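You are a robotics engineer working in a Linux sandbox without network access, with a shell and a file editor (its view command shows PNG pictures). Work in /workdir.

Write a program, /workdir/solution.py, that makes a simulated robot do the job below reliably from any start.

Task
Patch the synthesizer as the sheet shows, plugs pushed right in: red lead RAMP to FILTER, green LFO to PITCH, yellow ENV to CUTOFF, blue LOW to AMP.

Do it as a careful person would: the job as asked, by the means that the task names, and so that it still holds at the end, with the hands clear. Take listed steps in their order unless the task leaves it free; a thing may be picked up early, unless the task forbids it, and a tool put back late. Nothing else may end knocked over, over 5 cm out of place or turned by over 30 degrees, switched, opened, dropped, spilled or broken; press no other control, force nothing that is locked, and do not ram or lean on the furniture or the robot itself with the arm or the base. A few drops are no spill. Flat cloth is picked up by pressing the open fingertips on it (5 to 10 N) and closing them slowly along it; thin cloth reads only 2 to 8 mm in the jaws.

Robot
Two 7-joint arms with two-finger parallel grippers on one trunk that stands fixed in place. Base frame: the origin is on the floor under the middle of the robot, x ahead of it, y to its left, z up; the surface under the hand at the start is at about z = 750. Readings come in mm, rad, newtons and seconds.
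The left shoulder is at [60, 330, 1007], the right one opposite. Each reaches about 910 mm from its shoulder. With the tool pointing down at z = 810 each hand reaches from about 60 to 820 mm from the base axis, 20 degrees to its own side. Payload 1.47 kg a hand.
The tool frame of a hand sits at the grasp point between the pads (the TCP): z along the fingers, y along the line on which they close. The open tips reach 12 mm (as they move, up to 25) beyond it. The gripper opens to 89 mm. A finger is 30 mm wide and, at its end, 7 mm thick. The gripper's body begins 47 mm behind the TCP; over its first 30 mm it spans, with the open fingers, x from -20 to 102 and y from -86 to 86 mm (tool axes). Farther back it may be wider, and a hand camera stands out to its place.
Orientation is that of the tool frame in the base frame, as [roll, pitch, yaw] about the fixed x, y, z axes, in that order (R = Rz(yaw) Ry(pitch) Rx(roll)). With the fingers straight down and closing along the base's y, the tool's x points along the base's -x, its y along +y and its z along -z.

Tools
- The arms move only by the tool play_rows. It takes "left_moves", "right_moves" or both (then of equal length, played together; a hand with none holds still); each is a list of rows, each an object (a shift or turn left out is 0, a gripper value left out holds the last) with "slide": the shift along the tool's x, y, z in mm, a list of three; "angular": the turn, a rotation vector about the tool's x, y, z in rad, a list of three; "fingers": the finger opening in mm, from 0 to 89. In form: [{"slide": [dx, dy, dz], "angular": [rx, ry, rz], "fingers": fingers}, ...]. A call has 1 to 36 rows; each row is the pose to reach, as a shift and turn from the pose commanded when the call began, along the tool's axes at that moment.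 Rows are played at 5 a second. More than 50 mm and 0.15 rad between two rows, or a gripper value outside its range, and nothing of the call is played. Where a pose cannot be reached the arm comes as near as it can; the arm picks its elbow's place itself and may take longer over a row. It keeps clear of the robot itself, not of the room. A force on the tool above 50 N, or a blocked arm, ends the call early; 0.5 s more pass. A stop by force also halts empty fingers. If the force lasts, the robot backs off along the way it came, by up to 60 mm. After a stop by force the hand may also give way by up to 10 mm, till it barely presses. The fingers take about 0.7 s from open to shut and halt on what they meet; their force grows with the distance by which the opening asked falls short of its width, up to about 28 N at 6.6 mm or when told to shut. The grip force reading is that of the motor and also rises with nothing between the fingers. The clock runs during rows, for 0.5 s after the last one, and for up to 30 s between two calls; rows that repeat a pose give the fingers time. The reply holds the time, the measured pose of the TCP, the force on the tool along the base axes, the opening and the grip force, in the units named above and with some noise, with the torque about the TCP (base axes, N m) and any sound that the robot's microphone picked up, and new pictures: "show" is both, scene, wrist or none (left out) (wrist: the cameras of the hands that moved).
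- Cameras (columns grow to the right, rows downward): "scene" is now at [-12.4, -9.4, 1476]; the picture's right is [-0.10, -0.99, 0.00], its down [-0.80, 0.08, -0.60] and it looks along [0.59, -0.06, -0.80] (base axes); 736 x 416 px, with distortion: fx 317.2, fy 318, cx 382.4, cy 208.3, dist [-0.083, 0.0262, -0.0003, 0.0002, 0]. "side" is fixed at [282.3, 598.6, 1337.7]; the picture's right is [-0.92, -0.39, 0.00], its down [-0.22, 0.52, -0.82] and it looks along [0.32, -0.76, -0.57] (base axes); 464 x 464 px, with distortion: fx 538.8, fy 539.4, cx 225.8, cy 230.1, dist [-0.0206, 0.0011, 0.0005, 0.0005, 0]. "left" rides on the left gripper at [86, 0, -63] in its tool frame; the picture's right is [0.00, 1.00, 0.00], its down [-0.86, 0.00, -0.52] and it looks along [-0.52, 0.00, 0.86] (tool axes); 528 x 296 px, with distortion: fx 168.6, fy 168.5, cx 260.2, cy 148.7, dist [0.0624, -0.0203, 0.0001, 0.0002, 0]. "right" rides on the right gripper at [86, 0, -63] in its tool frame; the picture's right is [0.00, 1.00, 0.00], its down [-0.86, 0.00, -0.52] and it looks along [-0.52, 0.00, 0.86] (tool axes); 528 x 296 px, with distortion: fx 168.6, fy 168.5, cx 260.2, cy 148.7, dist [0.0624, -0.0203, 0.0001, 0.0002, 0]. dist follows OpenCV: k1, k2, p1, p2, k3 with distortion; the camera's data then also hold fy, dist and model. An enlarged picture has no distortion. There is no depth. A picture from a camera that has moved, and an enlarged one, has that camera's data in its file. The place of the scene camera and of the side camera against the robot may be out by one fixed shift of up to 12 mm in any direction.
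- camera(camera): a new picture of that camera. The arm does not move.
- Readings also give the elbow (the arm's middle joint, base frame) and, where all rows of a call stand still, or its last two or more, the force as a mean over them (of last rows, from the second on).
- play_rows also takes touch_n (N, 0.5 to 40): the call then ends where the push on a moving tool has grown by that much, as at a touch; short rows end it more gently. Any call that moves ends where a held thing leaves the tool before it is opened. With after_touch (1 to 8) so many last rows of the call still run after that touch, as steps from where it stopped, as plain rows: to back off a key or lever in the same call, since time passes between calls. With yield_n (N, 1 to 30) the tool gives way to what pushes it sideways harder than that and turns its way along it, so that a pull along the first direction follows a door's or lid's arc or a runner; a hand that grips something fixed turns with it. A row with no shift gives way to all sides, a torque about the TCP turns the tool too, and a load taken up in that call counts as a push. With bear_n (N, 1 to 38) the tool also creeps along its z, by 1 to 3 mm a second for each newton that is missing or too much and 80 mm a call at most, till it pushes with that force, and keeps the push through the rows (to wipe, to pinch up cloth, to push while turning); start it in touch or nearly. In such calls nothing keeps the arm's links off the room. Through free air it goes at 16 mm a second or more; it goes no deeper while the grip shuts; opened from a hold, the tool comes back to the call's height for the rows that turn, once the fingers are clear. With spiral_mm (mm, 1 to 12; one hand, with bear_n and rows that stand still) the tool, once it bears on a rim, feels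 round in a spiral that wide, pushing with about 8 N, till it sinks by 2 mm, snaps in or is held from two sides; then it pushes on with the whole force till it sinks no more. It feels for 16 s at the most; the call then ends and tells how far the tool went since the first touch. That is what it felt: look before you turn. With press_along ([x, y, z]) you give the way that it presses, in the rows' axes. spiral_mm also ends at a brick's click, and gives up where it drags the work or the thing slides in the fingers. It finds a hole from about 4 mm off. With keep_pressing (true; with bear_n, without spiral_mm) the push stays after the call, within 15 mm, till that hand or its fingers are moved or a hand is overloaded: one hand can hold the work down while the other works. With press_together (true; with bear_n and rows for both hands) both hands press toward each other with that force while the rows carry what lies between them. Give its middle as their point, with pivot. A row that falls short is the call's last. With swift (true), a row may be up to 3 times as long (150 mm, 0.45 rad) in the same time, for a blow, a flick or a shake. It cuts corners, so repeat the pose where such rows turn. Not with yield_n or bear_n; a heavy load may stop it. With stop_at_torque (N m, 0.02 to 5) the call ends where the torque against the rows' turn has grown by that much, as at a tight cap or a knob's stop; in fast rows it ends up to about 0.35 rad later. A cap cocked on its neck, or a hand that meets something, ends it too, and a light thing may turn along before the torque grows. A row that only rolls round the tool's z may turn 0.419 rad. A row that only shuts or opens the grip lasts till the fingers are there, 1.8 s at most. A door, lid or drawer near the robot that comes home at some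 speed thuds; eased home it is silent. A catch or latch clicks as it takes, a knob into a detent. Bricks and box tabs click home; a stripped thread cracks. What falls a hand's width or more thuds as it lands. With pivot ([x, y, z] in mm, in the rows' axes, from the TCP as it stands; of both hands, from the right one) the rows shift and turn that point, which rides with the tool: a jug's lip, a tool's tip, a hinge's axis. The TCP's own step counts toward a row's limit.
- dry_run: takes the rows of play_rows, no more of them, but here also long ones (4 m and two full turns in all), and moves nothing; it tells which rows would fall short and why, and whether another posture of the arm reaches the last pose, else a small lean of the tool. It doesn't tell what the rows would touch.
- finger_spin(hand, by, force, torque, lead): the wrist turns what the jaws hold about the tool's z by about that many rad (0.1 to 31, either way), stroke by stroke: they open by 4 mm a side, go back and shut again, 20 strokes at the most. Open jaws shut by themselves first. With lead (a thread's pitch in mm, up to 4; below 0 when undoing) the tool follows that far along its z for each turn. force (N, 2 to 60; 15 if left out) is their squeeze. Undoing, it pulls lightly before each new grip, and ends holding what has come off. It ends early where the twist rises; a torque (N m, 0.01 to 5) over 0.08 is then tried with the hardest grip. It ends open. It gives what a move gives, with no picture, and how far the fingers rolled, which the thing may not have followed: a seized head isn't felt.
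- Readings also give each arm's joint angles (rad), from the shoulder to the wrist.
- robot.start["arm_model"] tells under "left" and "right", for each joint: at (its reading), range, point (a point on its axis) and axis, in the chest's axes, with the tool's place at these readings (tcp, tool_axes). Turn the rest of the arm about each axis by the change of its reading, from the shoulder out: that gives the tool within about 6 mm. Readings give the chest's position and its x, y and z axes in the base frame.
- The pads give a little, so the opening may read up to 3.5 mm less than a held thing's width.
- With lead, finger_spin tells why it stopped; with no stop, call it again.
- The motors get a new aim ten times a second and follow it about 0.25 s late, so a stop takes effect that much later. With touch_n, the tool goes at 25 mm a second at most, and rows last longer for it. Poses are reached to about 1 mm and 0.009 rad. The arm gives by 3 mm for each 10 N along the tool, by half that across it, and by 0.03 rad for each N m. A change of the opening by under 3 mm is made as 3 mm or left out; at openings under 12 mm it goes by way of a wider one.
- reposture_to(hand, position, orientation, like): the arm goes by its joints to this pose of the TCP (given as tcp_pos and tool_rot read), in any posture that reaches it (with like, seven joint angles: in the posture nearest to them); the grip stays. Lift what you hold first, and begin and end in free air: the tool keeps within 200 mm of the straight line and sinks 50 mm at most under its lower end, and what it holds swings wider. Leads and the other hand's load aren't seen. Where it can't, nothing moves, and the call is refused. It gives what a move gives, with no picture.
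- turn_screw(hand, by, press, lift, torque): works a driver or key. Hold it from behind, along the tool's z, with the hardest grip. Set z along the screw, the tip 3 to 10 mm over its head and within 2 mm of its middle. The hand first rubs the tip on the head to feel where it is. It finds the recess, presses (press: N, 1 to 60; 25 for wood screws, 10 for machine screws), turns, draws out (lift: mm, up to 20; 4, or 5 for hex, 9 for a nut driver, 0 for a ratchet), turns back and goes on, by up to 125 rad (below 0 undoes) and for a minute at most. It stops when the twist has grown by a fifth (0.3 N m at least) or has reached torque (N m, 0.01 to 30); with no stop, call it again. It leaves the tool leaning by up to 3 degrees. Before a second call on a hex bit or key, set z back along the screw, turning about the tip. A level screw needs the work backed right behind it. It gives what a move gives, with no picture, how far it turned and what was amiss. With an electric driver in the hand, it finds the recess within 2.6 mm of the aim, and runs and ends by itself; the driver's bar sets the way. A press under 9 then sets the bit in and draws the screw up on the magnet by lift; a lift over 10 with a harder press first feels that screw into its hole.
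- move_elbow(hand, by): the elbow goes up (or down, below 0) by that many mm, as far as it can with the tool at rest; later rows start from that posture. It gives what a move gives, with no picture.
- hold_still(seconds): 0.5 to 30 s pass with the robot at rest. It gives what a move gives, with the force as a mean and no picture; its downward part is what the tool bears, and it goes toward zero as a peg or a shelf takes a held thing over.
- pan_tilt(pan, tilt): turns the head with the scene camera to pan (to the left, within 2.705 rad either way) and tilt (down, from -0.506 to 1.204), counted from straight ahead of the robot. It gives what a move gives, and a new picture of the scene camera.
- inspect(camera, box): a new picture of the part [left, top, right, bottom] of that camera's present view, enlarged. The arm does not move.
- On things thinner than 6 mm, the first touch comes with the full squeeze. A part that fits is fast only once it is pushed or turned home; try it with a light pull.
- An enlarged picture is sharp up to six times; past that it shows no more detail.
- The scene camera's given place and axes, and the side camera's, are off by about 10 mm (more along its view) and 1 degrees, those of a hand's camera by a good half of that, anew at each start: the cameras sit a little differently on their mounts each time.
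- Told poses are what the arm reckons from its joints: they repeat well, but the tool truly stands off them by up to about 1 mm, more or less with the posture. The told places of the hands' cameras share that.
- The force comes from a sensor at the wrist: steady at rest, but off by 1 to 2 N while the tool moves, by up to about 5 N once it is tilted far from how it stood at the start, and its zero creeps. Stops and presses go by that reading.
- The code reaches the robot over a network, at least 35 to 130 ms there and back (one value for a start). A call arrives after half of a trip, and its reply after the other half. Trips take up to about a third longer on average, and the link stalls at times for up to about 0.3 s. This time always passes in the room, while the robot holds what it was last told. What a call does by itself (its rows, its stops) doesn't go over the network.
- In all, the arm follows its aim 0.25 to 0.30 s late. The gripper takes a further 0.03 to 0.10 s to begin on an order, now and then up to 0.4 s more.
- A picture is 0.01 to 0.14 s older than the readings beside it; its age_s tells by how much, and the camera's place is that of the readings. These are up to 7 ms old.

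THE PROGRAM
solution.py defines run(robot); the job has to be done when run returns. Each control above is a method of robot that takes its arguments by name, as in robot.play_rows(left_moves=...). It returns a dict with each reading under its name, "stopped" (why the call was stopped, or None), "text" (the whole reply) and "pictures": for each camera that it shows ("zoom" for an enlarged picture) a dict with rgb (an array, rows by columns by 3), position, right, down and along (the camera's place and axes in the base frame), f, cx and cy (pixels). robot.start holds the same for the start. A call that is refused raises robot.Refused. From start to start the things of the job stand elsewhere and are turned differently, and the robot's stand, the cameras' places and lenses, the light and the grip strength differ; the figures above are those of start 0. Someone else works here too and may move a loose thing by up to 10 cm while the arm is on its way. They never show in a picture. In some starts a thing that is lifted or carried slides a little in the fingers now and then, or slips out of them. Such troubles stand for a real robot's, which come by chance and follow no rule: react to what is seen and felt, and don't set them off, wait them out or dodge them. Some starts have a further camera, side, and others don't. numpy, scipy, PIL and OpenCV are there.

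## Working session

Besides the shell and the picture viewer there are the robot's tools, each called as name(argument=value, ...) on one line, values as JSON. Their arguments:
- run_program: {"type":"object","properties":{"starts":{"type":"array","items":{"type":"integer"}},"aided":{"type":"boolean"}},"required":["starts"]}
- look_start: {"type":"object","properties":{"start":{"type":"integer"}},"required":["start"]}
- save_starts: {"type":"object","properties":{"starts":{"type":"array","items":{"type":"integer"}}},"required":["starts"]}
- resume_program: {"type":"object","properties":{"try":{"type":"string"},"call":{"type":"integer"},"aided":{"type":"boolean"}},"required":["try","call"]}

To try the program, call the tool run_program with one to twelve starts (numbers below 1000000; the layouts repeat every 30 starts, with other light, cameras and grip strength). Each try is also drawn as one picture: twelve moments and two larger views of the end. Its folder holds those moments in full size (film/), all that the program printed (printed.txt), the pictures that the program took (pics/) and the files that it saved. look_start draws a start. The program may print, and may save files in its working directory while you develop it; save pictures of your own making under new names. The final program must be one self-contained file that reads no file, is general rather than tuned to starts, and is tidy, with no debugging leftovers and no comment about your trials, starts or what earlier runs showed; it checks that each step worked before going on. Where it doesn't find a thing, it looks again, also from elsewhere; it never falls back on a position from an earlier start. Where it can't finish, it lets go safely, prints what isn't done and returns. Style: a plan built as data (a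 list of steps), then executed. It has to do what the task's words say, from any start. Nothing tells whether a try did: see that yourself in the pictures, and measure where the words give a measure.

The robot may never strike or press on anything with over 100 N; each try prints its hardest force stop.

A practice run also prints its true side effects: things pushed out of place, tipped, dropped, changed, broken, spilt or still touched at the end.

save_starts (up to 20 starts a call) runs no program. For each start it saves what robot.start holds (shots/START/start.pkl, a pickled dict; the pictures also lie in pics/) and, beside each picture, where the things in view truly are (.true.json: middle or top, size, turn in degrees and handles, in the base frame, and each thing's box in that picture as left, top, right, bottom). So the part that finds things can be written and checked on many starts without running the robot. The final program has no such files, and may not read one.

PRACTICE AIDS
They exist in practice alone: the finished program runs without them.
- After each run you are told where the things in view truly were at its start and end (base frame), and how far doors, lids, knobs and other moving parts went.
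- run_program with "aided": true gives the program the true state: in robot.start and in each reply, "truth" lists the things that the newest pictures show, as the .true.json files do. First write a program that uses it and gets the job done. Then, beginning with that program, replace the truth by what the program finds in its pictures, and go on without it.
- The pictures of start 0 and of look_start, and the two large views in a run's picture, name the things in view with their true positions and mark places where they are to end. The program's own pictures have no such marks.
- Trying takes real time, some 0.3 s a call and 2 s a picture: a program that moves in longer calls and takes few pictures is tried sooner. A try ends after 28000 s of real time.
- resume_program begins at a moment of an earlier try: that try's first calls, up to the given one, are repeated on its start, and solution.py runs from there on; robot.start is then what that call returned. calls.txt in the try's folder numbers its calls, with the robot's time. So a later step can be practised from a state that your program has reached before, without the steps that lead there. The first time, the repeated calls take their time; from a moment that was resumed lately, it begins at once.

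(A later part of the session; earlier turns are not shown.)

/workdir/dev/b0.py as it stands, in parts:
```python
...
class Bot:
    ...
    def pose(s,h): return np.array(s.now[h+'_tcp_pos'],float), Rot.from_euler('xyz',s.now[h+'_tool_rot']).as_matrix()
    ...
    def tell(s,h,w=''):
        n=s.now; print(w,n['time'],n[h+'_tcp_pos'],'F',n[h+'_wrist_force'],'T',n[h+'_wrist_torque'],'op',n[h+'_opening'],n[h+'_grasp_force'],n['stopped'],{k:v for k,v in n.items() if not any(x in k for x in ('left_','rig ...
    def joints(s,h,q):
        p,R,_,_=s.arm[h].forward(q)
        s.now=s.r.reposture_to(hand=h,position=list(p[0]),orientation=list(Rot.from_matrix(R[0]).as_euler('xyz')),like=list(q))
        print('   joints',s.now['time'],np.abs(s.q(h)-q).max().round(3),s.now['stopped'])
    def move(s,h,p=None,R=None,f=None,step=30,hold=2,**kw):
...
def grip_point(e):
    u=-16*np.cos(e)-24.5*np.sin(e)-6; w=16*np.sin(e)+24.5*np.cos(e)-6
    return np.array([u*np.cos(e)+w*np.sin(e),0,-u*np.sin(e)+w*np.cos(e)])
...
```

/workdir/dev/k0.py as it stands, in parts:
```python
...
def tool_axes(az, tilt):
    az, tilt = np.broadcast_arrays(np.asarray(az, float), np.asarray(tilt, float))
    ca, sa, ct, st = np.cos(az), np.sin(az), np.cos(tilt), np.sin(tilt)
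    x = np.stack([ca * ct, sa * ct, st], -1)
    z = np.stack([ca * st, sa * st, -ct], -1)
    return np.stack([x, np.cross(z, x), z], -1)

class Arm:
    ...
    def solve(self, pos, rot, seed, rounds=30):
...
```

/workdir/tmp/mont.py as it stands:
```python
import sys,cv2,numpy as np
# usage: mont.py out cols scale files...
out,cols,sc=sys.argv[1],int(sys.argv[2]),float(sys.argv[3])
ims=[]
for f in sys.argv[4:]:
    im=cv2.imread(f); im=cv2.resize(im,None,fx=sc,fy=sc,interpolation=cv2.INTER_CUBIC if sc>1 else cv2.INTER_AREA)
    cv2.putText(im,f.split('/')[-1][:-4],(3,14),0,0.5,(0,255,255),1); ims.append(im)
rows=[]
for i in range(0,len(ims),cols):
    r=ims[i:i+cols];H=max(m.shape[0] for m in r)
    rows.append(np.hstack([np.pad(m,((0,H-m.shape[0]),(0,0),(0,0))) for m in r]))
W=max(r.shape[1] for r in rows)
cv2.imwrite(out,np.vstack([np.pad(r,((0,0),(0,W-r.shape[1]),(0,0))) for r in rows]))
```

run_program(starts=[24,9,17,7], aided=true)

```text
start 24: the program ran to its end; ended at 31 s after 13 calls; force stops 0; side effects: green patch b is still touched; picture: runs/006_start24/film.png
truly, at the start (base frame, mm): red patch lead middle [725.0, 110.0, 753.0]; red plug middle [604.0, 162.0, 757.0], turned 76.0 degrees; red plug middle [594.0, 121.0, 757.0], turned 76.0 degrees; green patch lead middle [527.0, -102.0, 753.0]; green plug middle [403.0, -58.0, 757.0], turned 79.0 degrees; green plug middle [395.0, -99.0, 757.0], turned 79.0 degrees; yellow patch lead middle [549.0, -256.0, 753.0]; yellow plug middle [420.0, -282.0, 757.0], turned 110.0 degrees; yellow plug middle [435.0, -321.0, 757.0], turned 110.0 degrees; blue patch lead middle [705.0, -398.0, 753.0]; blue plug middle [590.0, -372.0, 757.0], turned 86.0 degrees; blue plug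 middle [587.0, -413.0, 757.0], turned 86.0 degrees; synthesizer tune knob middle [642.0, -36.0, 814.0], turned to 135.0 degrees (shut 0.0, open 270.0); synthesizer level knob middle [646.0, -204.0, 814.0], turned to 135.0 degrees (shut 0.0, open 270.0); synthesizer speed knob middle [643.0, -92.0, 814.0], turned to 135.0 degrees (shut 0.0, open 270.0); synthesizer decay knob middle [645.0, -148.0, 814.0], turned to 135.0 degrees (shut 0.0, open 270.0)
truly, at the end (base frame, mm): red patch lead middle [725.0, 110.0, 753.0]; red plug middle [604.0, 162.0, 757.0], turned 76.0 degrees; red plug middle [594.0, 121.0, 757.0], turned 76.0 degrees; green patch lead middle [378.0, -92.0, 884.0]; green plug middle [433.0, 18.0, 760.0], turned -14.0 degrees; green plug middle [271.0, -76.0, 1037.0], turned 79.0 degrees; yellow patch lead middle [549.0, -256.0, 753.0]; yellow plug middle [420.0, -282.0, 757.0], turned 110.0 degrees; yellow plug middle [435.0, -321.0, 757.0], turned 110.0 degrees; blue patch lead middle [705.0, -398.0, 753.0]; blue plug middle [590.0, -372.0, 757.0], turned 86.0 degrees; blue plug middle [587.0, -413.0, 757.0], turned 86.0 degrees; patch synthesizer middle [588.0, -121.0, 779.0], turned -88.0 degrees; synthesizer level knob middle [646.0, -204.0, 814.0], turned to 135.0 degrees (shut 0.0, open 270.0); synthesizer speed knob middle [643.0, -92.0, 814.0], turned to 135.0 degrees (shut 0.0, open 270.0); synthesizer tune knob middle [642.0, -36.0, 814.0], turned to 135.0 degrees (shut 0.0, open 270.0)
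truly, parts that move: synthesizer tune knob turns from 0 (shut) to 270 (open) degrees: 135 at the start, 135 to 135 on the way, 135 at the end; synthesizer level knob turns from 0 (shut) to 270 (open) degrees: 135 at the start, 135 to 135 on the way, 135 at the end; synthesizer speed knob turns from 0 (shut) to 270 (open) degrees: 135 at the start, 135 to 135 on the way, 135 at the end; synthesizer decay knob turns from 0 (shut) to 270 (open) degrees: 135 at the start, 135 to 135 on the way, 135 at the end
clock 1798323946.778665
   joints 6.2 0.025 None
clock 6.299747467041016 6.2
clock 8.89388108253479 6.2
down 8.2 [409.8, -101.0, 776.3] F [0.3, 0.2, 0.3] T [-0.02, 0.04, 0.0] op 27.7 0.1 None {}
shut 9.6 [409.8, -101.1, 776.3] F [0.2, 0.3, 0.3] T [-0.04, 0.02, 0.0] op 13.9 28.0 None {}
clock 12.817351341247559 9.6
pull 12.0 [391.3, -96.9, 796.1] F [7.8, -1.3, -1.8] T [-0.04, -0.05, 0.0] op 13.9 28.1 None {}
pull 14.6 [360.4, -91.9, 805.1] F [6.7, -0.6, -1.7] T [-0.03, -0.05, 0.02] op 13.9 27.9 None {}
pull 16.8 [335.8, -88.2, 814.9] F [6.2, -0.2, -1.9] T [-0.06, -0.07, 0.02] op 13.9 27.8 None {}
pull 19.0 [311.7, -82.5, 825.7] F [6.2, -0.6, -1.9] T [0.03, 0.02, 0.02] op 13.9 27.5 None {}
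pull 21.2 [287.1, -78.3, 835.4] F [5.5, -0.2, -1.5] T [-0.03, -0.02, 0.01] op 13.9 28.3 None {}
clock 42.73175597190857 21.2
lift 31.1 [285.4, -78.8, 1055.9] F [0.0, 0.1, -0.2] T [-0.02, 0.0, 0.0] op 13.9 28.0 None {}
clock 71.58127284049988 31.1

start 9: the program ran to its end; ended at 32 s after 13 calls; force stops 0; side effects: yellow patch a is still touched; picture: runs/006_start9/film.png
truly, at the start (base frame, mm): red patch lead middle [598.0, 424.0, 753.0]; red plug middle [471.0, 391.0, 757.0], turned 114.0 degrees; red plug middle [488.0, 352.0, 757.0], turned 114.0 degrees; green patch lead middle [593.0, 344.0, 753.0]; green plug middle [476.0, 285.0, 757.0], turned 126.0 degrees; green plug middle [501.0, 251.0, 757.0], turned 126.0 degrees; yellow patch lead middle [551.0, -27.0, 753.0]; yellow plug middle [422.0, -6.0, 757.0], turned 90.0 degrees; yellow plug middle [421.0, -48.0, 757.0], turned 90.0 degrees; blue patch lead middle [625.0, -139.0, 753.0]; blue plug middle [493.0, -136.0, 757.0], turned 98.0 degrees; blue plug middle [499.0, -178.0, 757.0], turned 98.0 degrees; synthesizer tune knob middle [656.0, 156.0, 814.0], turned to 135.0 degrees (shut 0.0, open 270.0); patch synthesizer middle [597.0, 75.0, 779.0], turned -93.0 degrees; synthesizer speed knob middle [654.0, 100.0, 814.0], turned to 135.0 degrees (shut 0.0, open 270.0); synthesizer decay knob middle [651.0, 44.0, 814.0], turned to 135.0 degrees (shut 0.0, open 270.0)
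truly, at the end (base frame, mm): red patch lead middle [598.0, 424.0, 753.0]; red plug middle [471.0, 391.0, 757.0], turned 114.0 degrees; red plug middle [488.0, 352.0, 757.0], turned 114.0 degrees; green patch lead middle [593.0, 344.0, 753.0]; green plug middle [476.0, 285.0, 757.0], turned 126.0 degrees; green plug middle [501.0, 251.0, 757.0], turned 126.0 degrees; yellow patch lead middle [408.0, 10.0, 859.0]; yellow plug middle [295.0, -7.0, 1034.0], turned 90.0 degrees; yellow plug middle [504.0, -66.0, 761.0], turned 24.0 degrees; blue patch lead middle [625.0, -139.0, 753.0]; blue plug middle [493.0, -136.0, 757.0], turned 98.0 degrees; blue plug middle [499.0, -178.0, 757.0], turned 98.0 degrees; synthesizer level knob middle [575.0, -10.0, 814.0], turned to 135.0 degrees (shut 0.0, open 270.0); synthesizer decay knob middle [595.0, 43.0, 814.0], turned to 135.0 degrees (shut 0.0, open 270.0); patch synthesizer middle [551.0, 88.0, 779.0], turned -110.0 degrees; synthesizer speed knob middle [614.0, 95.0, 814.0], turned to 135.0 degrees (shut 0.0, open 270.0)
truly, parts that move: synthesizer tune knob turns from 0 (shut) to 270 (open) degrees: 135 at the start, 135 to 135 on the way, 135 at the end; synthesizer speed knob turns from 0 (shut) to 270 (open) degrees: 135 at the start, 135 to 135 on the way, 135 at the end; synthesizer decay knob turns from 0 (shut) to 270 (open) degrees: 135 at the start, 135 to 135 on the way, 135 at the end; synthesizer level knob turns from 0 (shut) to 270 (open) degrees: 135 at the start, 135 to 135 on the way, 135 at the end
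clock 1798323946.7281072
   joints 7.0 0.094 None
clock 7.244200706481934 7.0
clock 10.195047616958618 7.0
down 9.1 [437.0, -6.9, 775.4] F [-0.1, 0.0, 0.4] T [0.0, -0.02, 0.0] op 27.9 0.1 None {}
shut 10.7 [436.9, -6.9, 775.3] F [-0.2, 0.2, 0.4] T [-0.03, -0.02, 0.0] op 14.1 27.7 None {}
clock 14.881475448608398 10.7
pull 13.1 [416.8, -6.2, 795.5] F [8.0, 0.4, -3.0] T [-0.01, -0.08, 0.0] op 13.5 28.0 None {}
pull 15.5 [388.2, -6.0, 805.9] F [9.1, 0.9, -4.2] T [0.01, -0.08, 0.01] op 13.5 27.6 None {}
pull 17.7 [362.0, -5.8, 814.9] F [10.2, 2.3, -5.8] T [0.01, -0.05, 0.06] op 13.5 28.0 None {}
pull 19.9 [337.5, -6.1, 825.3] F [10.1, 2.7, -6.0] T [0.0, -0.01, 0.06] op 13.5 28.5 None {}
pull 22.1 [312.6, -5.8, 835.4] F [9.8, 2.2, -5.3] T [0.03, 0.01, 0.05] op 13.5 27.8 None {}
clock 44.351502895355225 22.1
lift 32.0 [309.8, -6.6, 1051.7] F [3.4, 1.4, -9.0] T [-0.01, 0.17, 0.03] op 13.5 27.8 None {}
clock 76.08046913146973 32.0

start 17: the program ran to its end; ended at 32 s after 13 calls; force stops 0; side effects: green patch b is still touched; picture: runs/006_start17/film.png
truly, at the start (base frame, mm): red patch lead middle [621.0, 180.0, 753.0]; red plug middle [490.0, 178.0, 757.0], turned 100.0 degrees; red plug middle [497.0, 137.0, 757.0], turned 100.0 degrees; green patch lead middle [649.0, 30.0, 753.0]; green plug middle [517.0, 39.0, 758.0], turned 96.0 degrees; green plug middle [522.0, -3.0, 758.0], turned 95.0 degrees; yellow patch lead middle [594.0, -134.0, 801.0]; yellow plug middle [492.0, -164.0, 757.0], turned 106.0 degrees; yellow plug middle [504.0, -205.0, 757.0], turned 106.0 degrees; blue patch lead middle [709.0, -273.0, 753.0]; blue plug middle [590.0, -329.0, 757.0], turned 125.0 degrees; blue plug middle [614.0, -364.0, 757.0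], turned 125.0 degrees; synthesizer tune knob middle [738.0, 9.0, 814.0], turned to 135.0 degrees (shut 0.0, open 270.0); patch synthesizer middle [684.0, -76.0, 779.0], turned -89.0 degrees; synthesizer speed knob middle [739.0, -47.0, 814.0], turned to 135.0 degrees (shut 0.0, open 270.0); synthesizer level knob middle [741.0, -159.0, 814.0], turned to 135.0 degrees (shut 0.0, open 270.0)
truly, at the end (base frame, mm): red patch lead middle [621.0, 180.0, 753.0]; red plug middle [490.0, 178.0, 757.0], turned 100.0 degrees; red plug middle [497.0, 137.0, 757.0], turned 100.0 degrees; green patch lead middle [496.0, -20.0, 862.0]; green plug middle [583.0, 64.0, 760.0], turned 153.0 degrees; green plug middle [395.0, -14.0, 1039.0], turned 95.0 degrees; yellow patch lead middle [563.0, -148.0, 811.0]; yellow plug middle [466.0, -187.0, 757.0], turned 118.0 degrees; yellow plug middle [488.0, -214.0, 757.0], turned 108.0 degrees; blue patch lead middle [709.0, -273.0, 753.0]; blue plug middle [590.0, -329.0, 757.0], turned 125.0 degrees; blue plug middle [614.0, -364.0, 757.0], turned 125.0 degrees; synthesizer tune knob middle [657.0, 7.0, 814.0], turned to 135.0 degrees (shut 0.0, open 270.0); synthesizer speed knob middle [676.0, -46.0, 814.0], turned to 135.0 degrees (shut 0.0, open 270.0); patch synthesizer middle [633.0, -92.0, 779.0], turned -70.0 degrees; synthesizer decay knob middle [696.0, -99.0, 814.0], turned to 135.0 degrees (shut 0.0, open 270.0)
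truly, parts that move: synthesizer tune knob turns from 0 (shut) to 270 (open) degrees: 135 at the start, 135 to 135 on the way, 135 at the end; synthesizer speed knob turns from 0 (shut) to 270 (open) degrees: 135 at the start, 135 to 135 on the way, 135 at the end; synthesizer level knob turns from 0 (shut) to 270 (open) degrees: 135 at the start, 135 to 135 on the way, 135 at the end; synthesizer decay knob turns from 0 (shut) to 270 (open) degrees: 135 at the start, 135 to 135 on the way, 135 at the end
clock 1798323947.8336458
   joints 6.8 0.028 None
clock 6.979074716567993 6.8
clock 9.653908967971802 6.8
down 9.1 [537.0, -1.4, 776.8] F [-0.4, 0.0, 0.6] T [0.01, -0.04, 0.0] op 27.5 0.0 None {}
shut 10.5 [537.0, -1.4, 777.0] F [-0.6, 0.2, 0.9] T [-0.03, -0.07, 0.0] op 14.0 27.6 None {}
clock 13.76874327659607 10.5
pull 12.8 [516.8, -1.5, 795.1] F [8.6, -0.2, -3.7] T [-0.04, 0.0, -0.04] op 14.0 27.9 None {}
pull 15.2 [487.9, -6.3, 806.0] F [9.1, -1.0, -5.2] T [-0.03, -0.01, -0.06] op 14.0 28.3 None {}
pull 17.4 [463.1, -9.0, 816.0] F [9.2, -2.1, -6.6] T [-0.09, 0.0, -0.09] op 14.0 27.5 None {}
pull 19.6 [437.2, -10.9, 826.0] F [9.1, -2.6, -7.1] T [-0.12, 0.01, -0.12] op 14.0 27.6 None {}
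pull 21.7 [413.6, -12.2, 836.5] F [9.5, -2.8, -7.4] T [-0.1, 0.03, -0.11] op 14.0 27.5 None {}
clock 47.98339533805847 21.7
lift 31.6 [410.2, -13.0, 1057.8] F [2.5, -0.6, -8.6] T [-0.06, 0.17, -0.03] op 13.5 27.9 None {}
clock 80.40008926391602 31.6

start 7: the program ran to its end; ended at 33 s after 13 calls; force stops 0; side effects: yellow patch a is still touched; picture: runs/006_start7/film.png
truly, at the start (base frame, mm): red patch lead middle [505.0, 252.0, 753.0]; red plug middle [378.0, 215.0, 757.0], turned 115.0 degrees; red plug middle [396.0, 177.0, 757.0], turned 115.0 degrees; green patch lead middle [715.0, 144.0, 753.0]; green plug middle [590.0, 183.0, 757.0], turned 81.0 degrees; green plug middle [583.0, 142.0, 757.0], turned 81.0 degrees; yellow patch lead middle [516.0, -129.0, 753.0]; yellow plug middle [393.0, -83.0, 757.0], turned 79.0 degrees; yellow plug middle [384.0, -124.0, 757.0], turned 79.0 degrees; blue patch lead middle [548.0, -207.0, 753.0]; blue plug middle [417.0, -201.0, 757.0], turned 97.0 degrees; blue plug middle [421.0, -242.0, 757.0], turned 97.0 degrees; synthesizer tune knob middle [621.0, 63.0, 814.0], turned to 135.0 degrees (shut 0.0, open 270.0); synthesizer speed knob middle [624.0, 8.0, 814.0], turned to 135.0 degrees (shut 0.0, open 270.0); patch synthesizer middle [570.0, -23.0, 779.0], turned -87.0 degrees; synthesizer level knob middle [630.0, -104.0, 814.0], turned to 135.0 degrees (shut 0.0, open 270.0)
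truly, at the end (base frame, mm): red patch lead middle [505.0, 252.0, 753.0]; red plug middle [378.0, 215.0, 757.0], turned 115.0 degrees; red plug middle [396.0, 177.0, 757.0], turned 115.0 degrees; green patch lead middle [715.0, 144.0, 753.0]; green plug middle [590.0, 183.0, 757.0], turned 81.0 degrees; green plug middle [583.0, 142.0, 757.0], turned 81.0 degrees; yellow patch lead middle [372.0, -57.0, 860.0]; yellow plug middle [267.0, -58.0, 1033.0], turned 79.0 degrees; yellow plug middle [448.0, -147.0, 761.0], turned 13.0 degrees; blue patch lead middle [548.0, -207.0, 753.0]; blue plug middle [417.0, -201.0, 757.0], turned 97.0 degrees; blue plug middle [421.0, -242.0, 757.0], turned 97.0 degrees; synthesizer level knob middle [534.0, -90.0, 814.0], turned to 135.0 degrees (shut 0.0, open 270.0); synthesizer decay knob middle [556.0, -39.0, 814.0], turned to 135.0 degrees (shut 0.0, open 270.0); patch synthesizer middle [516.0, 10.0, 779.0], turned -114.0 degrees; synthesizer speed knob middle [578.0, 13.0, 814.0], turned to 135.0 degrees (shut 0.0, open 270.0)
truly, parts that move: synthesizer tune knob turns from 0 (shut) to 270 (open) degrees: 135 at the start, 135 to 135 on the way, 135 at the end; synthesizer speed knob turns from 0 (shut) to 270 (open) degrees: 135 at the start, 135 to 135 on the way, 135 at the end; synthesizer level knob turns from 0 (shut) to 270 (open) degrees: 135 at the start, 135 to 135 on the way, 135 at the end; synthesizer decay knob turns from 0 (shut) to 270 (open) degrees: 135 at the start, 135 to 135 on the way, 135 at the end
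clock 1798323946.6660073
   joints 7.5 0.093 None
clock 7.647988557815552 7.5
clock 10.537029027938843 7.5
down 9.6 [407.8, -85.5, 775.7] F [-0.1, 0.4, 0.1] T [-0.05, -0.01, -0.01] op 27.6 0.1 None {}
shut 11.3 [407.8, -85.5, 775.7] F [0.0, 0.4, 0.0] T [-0.07, -0.02, -0.01] op 14.0 28.0 None {}
clock 14.95719575881958 11.3
pull 13.7 [387.3, -82.2, 795.3] F [7.6, -0.7, -3.4] T [-0.03, -0.11, 0.01] op 13.5 27.8 None {}
pull 16.2 [358.7, -75.9, 805.8] F [8.5, -0.4, -4.3] T [-0.04, 0.0, 0.02] op 13.5 28.0 None {}
pull 18.4 [334.8, -71.7, 814.9] F [9.2, -0.1, -5.4] T [0.04, 0.03, 0.04] op 13.5 27.6 None {}
pull 20.6 [311.0, -66.5, 825.2] F [9.4, 1.1, -6.5] T [0.05, 0.03, 0.07] op 13.5 28.2 None {}
pull 22.9 [284.8, -61.7, 835.2] F [9.7, 1.2, -6.7] T [0.04, -0.01, 0.07] op 13.5 27.9 None {}
clock 46.19505262374878 22.9
lift 32.9 [282.7, -60.9, 1051.8] F [2.6, 0.7, -8.5] T [0.07, 0.15, 0.03] op 13.5 28.2 None {}
clock 77.5385856628418 32.9
```

```bash
cd /workdir; python3 tmp/mont.py tmp/m.png 3 0.75 $(for s in 24 9 17 7; do ls runs/006_start$s/pics/*.png | grep -v '/000'; done)
```

```text
(no output)
```

View /workdir/tmp/m.png

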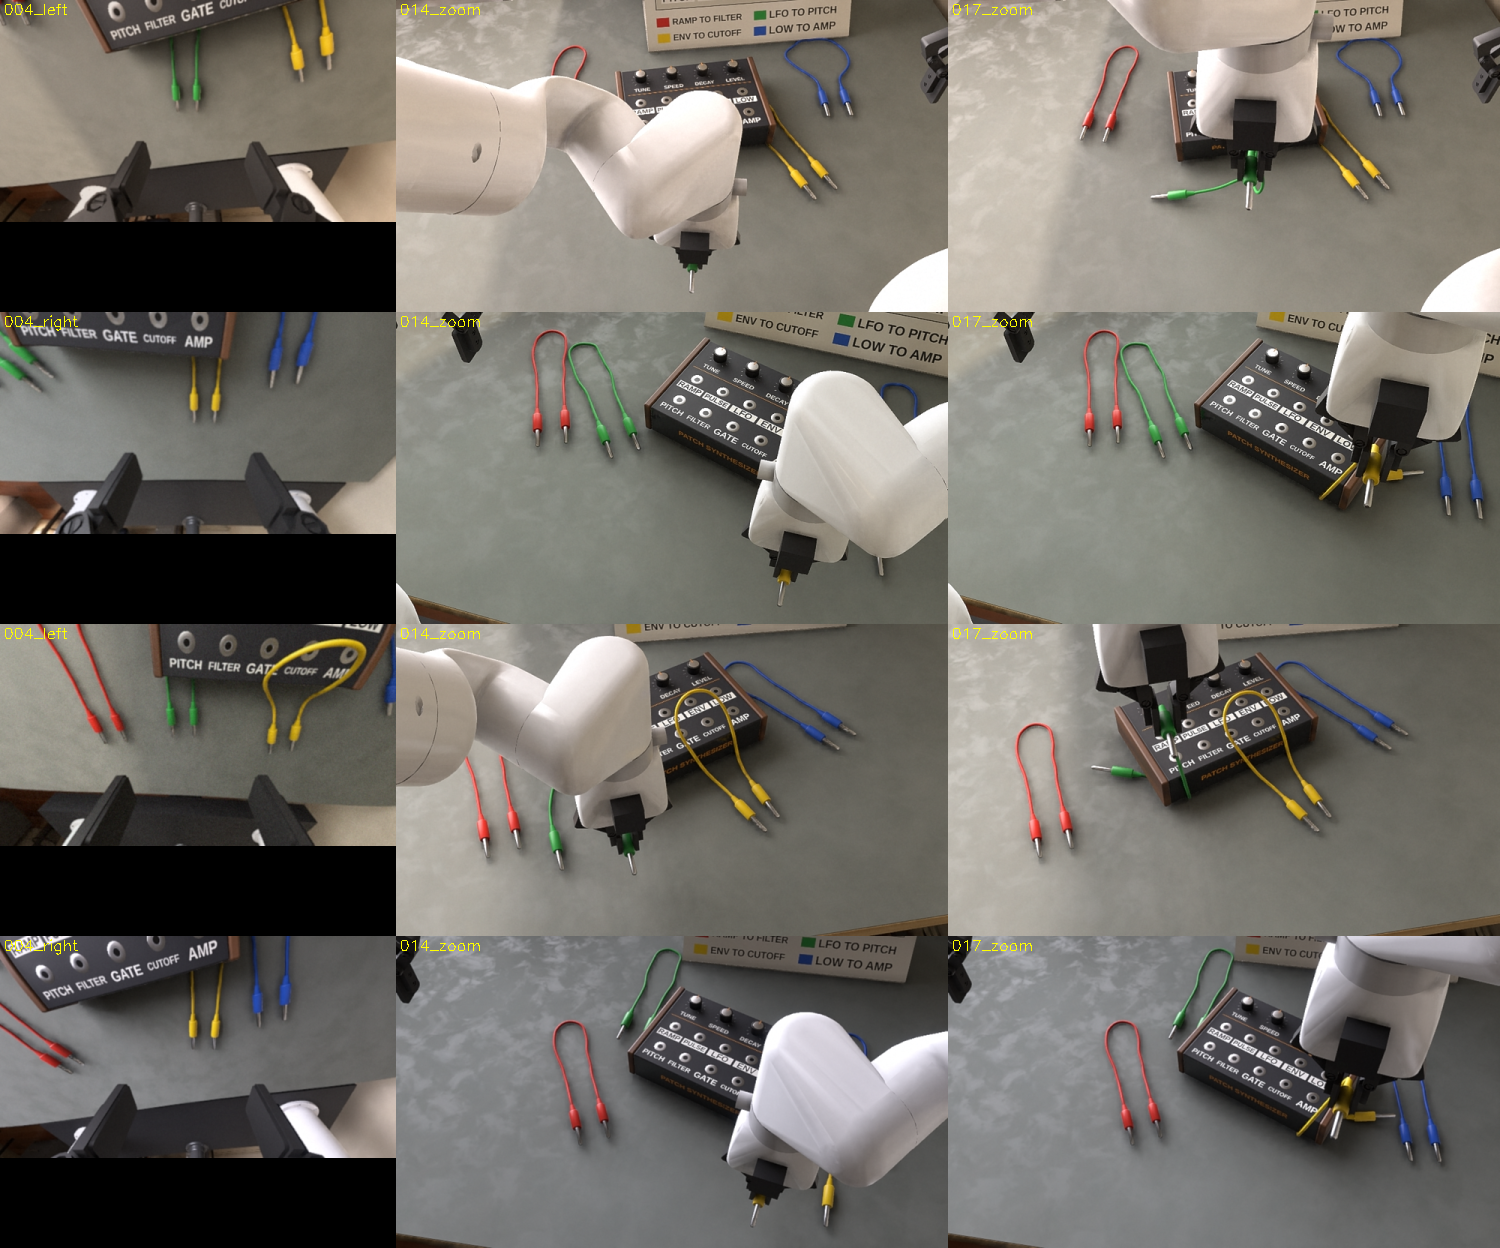

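```bash
cd /workdir; cat > dev/e2.py <<'E'
def proj(p,P):
    R=np.array([p['right'],p['down'],p['along']]);q=(P-p['position'])@R.T
    x,y=q[...,0]/q[...,2],q[...,1]/q[...,2];r2=x*x+y*y;k=p.get('dist',[0,0]);f=1+k[0]*r2+k[1]*r2*r2
    return np.stack([x*f*p['f']+p['cx'],y*f*p.get('fy',p['f'])+p['cy']],-1)
def run(robot):
    bot=Bot(robot)
    T=robot.start['truth']
    sy=[t for t in T if t['name']=='patch synthesizer'][0]
    yaw=np.radians(sy['yaw']+90); Rz=Rot.from_euler('z',yaw).as_matrix(); C=np.array([*sy['centre'][:2],750.])
    rng=np.random.default_rng(0)
    bot.move('left',np.array([350,450,1050.]))
    h='right'
    for tgt,az in (([-84,-100,0],0),([-30,-129,0],75)):
        P=C+Rz@tgt; a=yaw+np.radians(az)
        R=tool_axes(a+np.pi,-np.radians(55)); p=P-70*np.array([np.cos(a),np.sin(a),0])+[0,0,68]
        seeds=rng.uniform([-.3,0,-1,1,-3,.4,-3],[1.5,1,1,2.8,3,1.8,3],(120,7))
        q,ok=bot.arm[h].solve(p+[0,0,100],R,seeds); q=q[ok&(q[:,5]>.2)]
        q=q[np.abs(q-bot.q(h)).sum(1).argmin()]
        bot.joints(h,q); bot.move(h,p,R,touch_n=10,step=10); bot.tell(h)
        pic=robot.camera(camera=h)['pictures'][h]; c=proj(pic,P+[0,0,10])
        robot.inspect(camera=h,box=[c[0]-90,c[1]-40,c[0]+90,c[1]+40])
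        bot.move(h,p+[0,0,130],R)
E
cat dev/k0.py dev/b0.py dev/e2.py > solution.py
```

```text
(no output)
```

run_program(starts=[9,3], aided=true)

```text
start 9: the program ran to its end; ended at 24 s after 11 calls; force stops 0; side effects: none; picture: runs/007_start9/film.png
truly, at the start (base frame, mm): red patch lead middle [598.0, 424.0, 753.0]; red plug middle [471.0, 391.0, 757.0], turned 114.0 degrees; red plug middle [488.0, 352.0, 757.0], turned 114.0 degrees; green patch lead middle [593.0, 344.0, 753.0]; green plug middle [476.0, 285.0, 757.0], turned 126.0 degrees; green plug middle [501.0, 251.0, 757.0], turned 126.0 degrees; yellow patch lead middle [551.0, -27.0, 753.0]; yellow plug middle [422.0, -6.0, 757.0], turned 90.0 degrees; yellow plug middle [421.0, -48.0, 757.0], turned 90.0 degrees; blue patch lead middle [625.0, -139.0, 753.0]; blue plug middle [493.0, -136.0, 757.0], turned 98.0 degrees; blue plug middle [499.0, -178.0, 757.0], turned 98.0 degrees; synthesizer tune knob middle [656.0, 156.0, 814.0], turned to 135.0 degrees (shut 0.0, open 270.0); patch synthesizer middle [597.0, 75.0, 779.0], turned -93.0 degrees; synthesizer speed knob middle [654.0, 100.0, 814.0], turned to 135.0 degrees (shut 0.0, open 270.0); synthesizer decay knob middle [651.0, 44.0, 814.0], turned to 135.0 degrees (shut 0.0, open 270.0)
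truly, at the end (base frame, mm): red patch lead middle [598.0, 424.0, 753.0]; red plug middle [471.0, 391.0, 757.0], turned 114.0 degrees; red plug middle [488.0, 352.0, 757.0], turned 114.0 degrees; green patch lead middle [593.0, 344.0, 753.0]; green plug middle [476.0, 285.0, 757.0], turned 126.0 degrees; green plug middle [501.0, 251.0, 757.0], turned 126.0 degrees; yellow patch lead middle [551.0, -27.0, 753.0]; yellow plug middle [422.0, -6.0, 757.0], turned 90.0 degrees; yellow plug middle [421.0, -48.0, 757.0], turned 90.0 degrees; blue patch lead middle [625.0, -139.0, 753.0]; blue plug middle [493.0, -136.0, 757.0], turned 98.0 degrees; blue plug middle [499.0, -178.0, 757.0], turned 98.0 degrees; synthesizer level knob middle [649.0, -12.0, 814.0], turned to 135.0 degrees (shut 0.0, open 270.0); synthesizer decay knob middle [651.0, 44.0, 814.0], turned to 135.0 degrees (shut 0.0, open 270.0); patch synthesizer middle [597.0, 75.0, 779.0], turned -93.0 degrees; synthesizer speed knob middle [654.0, 100.0, 814.0], turned to 135.0 degrees (shut 0.0, open 270.0)
truly, parts that move: synthesizer tune knob turns from 0 (shut) to 270 (open) degrees: 135 at the start, 135 to 135 on the way, 135 at the end; synthesizer speed knob turns from 0 (shut) to 270 (open) degrees: 135 at the start, 135 to 135 on the way, 135 at the end; synthesizer decay knob turns from 0 (shut) to 270 (open) degrees: 135 at the start, 135 to 135 on the way, 135 at the end; synthesizer level knob turns from 0 (shut) to 270 (open) degrees: 135 at the start, 135 to 135 on the way, 135 at the end
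   joints 5.5 0.14 None
 10.5 [437.9, -17.8, 817.9] F [0.0, 0.1, 0.5] T [0.0, 0.05, -0.01] op 88.8 0.1 None {}
   joints 16.9 0.019 None
 21.9 [538.7, -119.0, 818.3] F [0.1, 0.1, 0.6] T [-0.08, 0.03, 0.0] op 88.8 0.1 None {}

start 3: the program ran to its end; ended at 24 s after 11 calls; force stops 0; side effects: none; picture: runs/007_start3/film.png
truly, at the start (base frame, mm): red patch lead middle [575.0, 212.0, 753.0]; red plug middle [445.0, 235.0, 757.0], turned 89.0 degrees; red plug middle [445.0, 193.0, 757.0], turned 89.0 degrees; green patch lead middle [593.0, 127.0, 753.0]; green plug middle [475.0, 151.0, 757.0], turned 72.0 degrees; green plug middle [462.0, 111.0, 757.0], turned 72.0 degrees; yellow patch lead middle [563.0, -115.0, 753.0]; yellow plug middle [444.0, -172.0, 757.0], turned 124.0 degrees; yellow plug middle [467.0, -206.0, 757.0], turned 124.0 degrees; blue patch lead middle [596.0, -297.0, 753.0]; blue plug middle [469.0, -264.0, 757.0], turned 85.0 degrees; blue plug middle [465.0, -306.0, 757.0], turned 85.0 degrees; synthesizer tune knob middle [670.0, 54.0, 814.0], turned to 135.0 degrees (shut 0.0, open 270.0); synthesizer level knob middle [658.0, -113.0, 814.0], turned to 135.0 degrees (shut 0.0, open 270.0); synthesizer decay knob middle [662.0, -58.0, 814.0], turned to 135.0 degrees (shut 0.0, open 270.0); patch synthesizer middle [608.0, -25.0, 779.0], turned -94.0 degrees
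truly, at the end (base frame, mm): red patch lead middle [575.0, 212.0, 753.0]; red plug middle [445.0, 235.0, 757.0], turned 89.0 degrees; red plug middle [445.0, 193.0, 757.0], turned 89.0 degrees; green patch lead middle [593.0, 127.0, 753.0]; green plug middle [475.0, 151.0, 757.0], turned 72.0 degrees; green plug middle [462.0, 111.0, 757.0], turned 72.0 degrees; yellow patch lead middle [563.0, -115.0, 753.0]; yellow plug middle [444.0, -172.0, 757.0], turned 124.0 degrees; yellow plug middle [467.0, -206.0, 757.0], turned 124.0 degrees; blue patch lead middle [596.0, -297.0, 753.0]; blue plug middle [469.0, -264.0, 757.0], turned 85.0 degrees; blue plug middle [465.0, -306.0, 757.0], turned 85.0 degrees; synthesizer level knob middle [658.0, -113.0, 814.0], turned to 135.0 degrees (shut 0.0, open 270.0); synthesizer decay knob middle [662.0, -58.0, 814.0], turned to 135.0 degrees (shut 0.0, open 270.0); patch synthesizer middle [608.0, -25.0, 779.0], turned -94.0 degrees; synthesizer speed knob middle [666.0, -2.0, 814.0], turned to 135.0 degrees (shut 0.0, open 270.0)
truly, parts that move: synthesizer tune knob turns from 0 (shut) to 270 (open) degrees: 135 at the start, 135 to 135 on the way, 135 at the end; synthesizer level knob turns from 0 (shut) to 270 (open) degrees: 135 at the start, 135 to 135 on the way, 135 at the end; synthesizer decay knob turns from 0 (shut) to 270 (open) degrees: 135 at the start, 135 to 135 on the way, 135 at the end; synthesizer speed knob turns from 0 (shut) to 270 (open) degrees: 135 at the start, 135 to 135 on the way, 135 at the end
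   joints 5.6 0.078 None
 10.7 [447.8, -113.7, 818.2] F [0.3, 0.4, 0.1] T [-0.09, 0.0, -0.03] op 88.9 0.0 None {}
   joints 16.6 0.007 None
 21.7 [546.2, -217.6, 817.3] F [0.2, 0.9, 0.1] T [-0.09, -0.01, -0.03] op 88.9 0.0 None {}
```

```bash
cd /workdir; python3 tmp/mont.py tmp/m.png 2 1.4 $(for s in 9 3; do ls runs/007_start$s/pics/*zoom.png ; done); python3 -c "
import cv2
m=cv2.imread('tmp/m.png');cv2.imwrite('tmp/m.png',(255*(m/255.)**.6).astype('u1'))"
```

```text
(no output)
```

View /workdir/tmp/m.png

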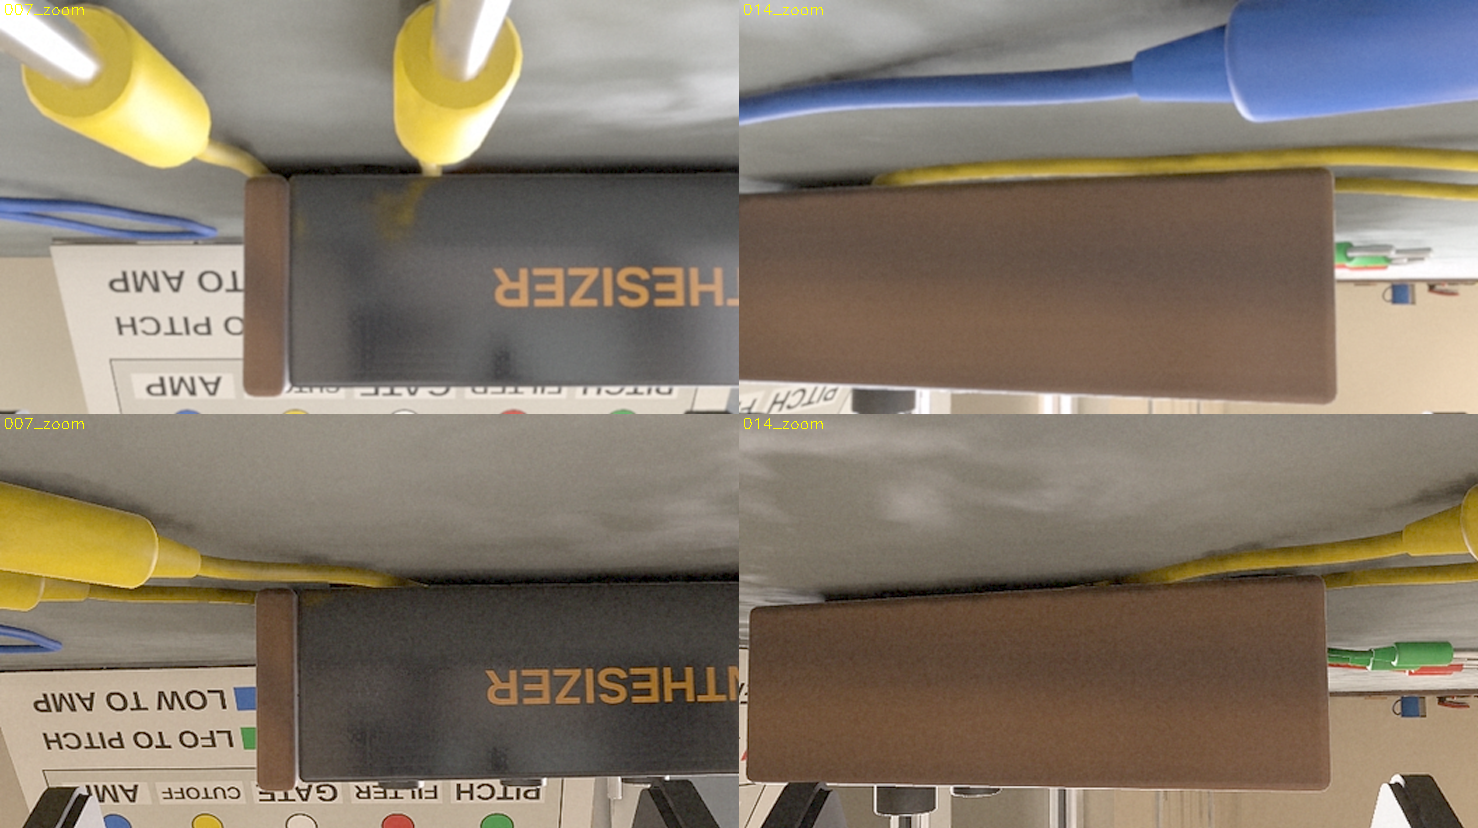

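```bash
cd /workdir; cat > dev/e2.py <<'E'
import os
def run(robot):
    N=int(os.getcwd().split('start')[-1]); mode='ABC'[N//30]
    bot=Bot(robot)
    T=robot.start['truth']
    sy=[t for t in T if t['name']=='patch synthesizer'][0]
    yaw=np.radians(sy['yaw']+90); Rz=Rot.from_euler('z',yaw).as_matrix(); C=np.array([*sy['centre'][:2],750.])
    def state(w):
        T=robot.inspect(camera='scene',box=[230,130,530,300])['truth']
        print(w,[(t['name'],t['centre'],t.get('yaw'),t.get('tilt')) for t in T if t['name'] in ('patch synthesizer',c+' plug')])
    c,h,o,s=('green','left','right',1) if N%30 in (17,28,5) else ('yellow','right','left',-1)
    t=sorted([t for t in T if t['name']==c+' plug'],key=lambda t:s*t['centre'][1])[0 if mode=='A' else 1]
    psi=np.radians(t['yaw']-90); u=np.array([np.cos(psi),np.sin(psi),0]); sh=np.array(t['centre'])-6.5*u
    g=grip_point(0); R=tool_axes(psi,0)
    bot.move(o,np.array([400,-s*330,1050.]))
    bot.joints(h,bot.arm[h].solve(sh+[0,0,150]-R@g,R,[0.5,0,0,2,0,1.3,0])[0][0])
    bot.move(h,sh-R@g,R,28); bot.move(h,f=0,hold=2); bot.tell(h,'shut')
    p=sh-R@g
    if mode=='A':
        loc=Rz.T@(sh-C); k=max(0,max((-84-loc[0])/(Rz.T@u)[0],(abs(loc[1])-129)/max(1e-3,-s*(Rz.T@u)[1]))-50)
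        for i in range(1,13):
            bot.move(h,p+u*k*min(1,i/3)+[0,0,30*i],R,step=10); bot.tell(h,'lift')
            if bot.now['stopped']: break
            if i in (8,10): state('s')
        state('end')
        return
    Ro=tool_axes(yaw+np.pi,0)
    if mode=='B':
        P=C+Rz@[-82-16,-s*124,42]
        bot.joints(o,bot.arm[o].solve(P-Rz[:,0]*10+[0,0,100],Ro,bot.q(o))[0][0])
        bot.move(o,P-Rz[:,0]*10,Ro,30); robot.camera(camera=o)
        bot.move(o,P+Rz[:,0]*6,Ro,step=1.5,touch_n=2); bot.tell(o,'touch'); print(Rz.T@(bot.pose(o)[0]-C))
        bot.move(o,f=0,hold=3); bot.tell(o,'shut'); robot.camera(camera=o)
        P=bot.pose(o)[0]
        for z in (4,8,12): bot.move(o,P+[0,0,z],step=2); bot.tell(o,'up')
        state('up')
    else:
        P=C+Rz@[-82-16,-s*60,65]
        bot.joints(o,bot.arm[o].solve(P-Rz[:,0]*10+[0,0,100],Ro,bot.q(o))[0][0])
        bot.move(o,P-Rz[:,0]*10,Ro,40); robot.camera(camera=o)
        bot.move(o,P+Rz[:,0]*6,Ro,step=1.5,touch_n=2); bot.tell(o,'touch'); print(Rz.T@(bot.pose(o)[0]-C))
        P=bot.pose(o)[0]
        for z in (0,4,8,12): bot.move(o,P+[0,0,z]+Rz[:,0]*(4+z*.8),step=1.5); bot.tell(o,'up')
        state('up')
    for k in range(1,6):
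        bot.move(h,p+[0,0,15]+(-u*.8+Rz[:,1]*s*.6)*40*k,R,step=10); bot.tell(h,'pull'); bot.tell(o,'     hold')
    state('pulled')
    bot.move(o,P,step=2); bot.move(o,f=30); state('end')
E
cat dev/k0.py dev/b0.py dev/e2.py > solution.py
```

```text
(no output)
```

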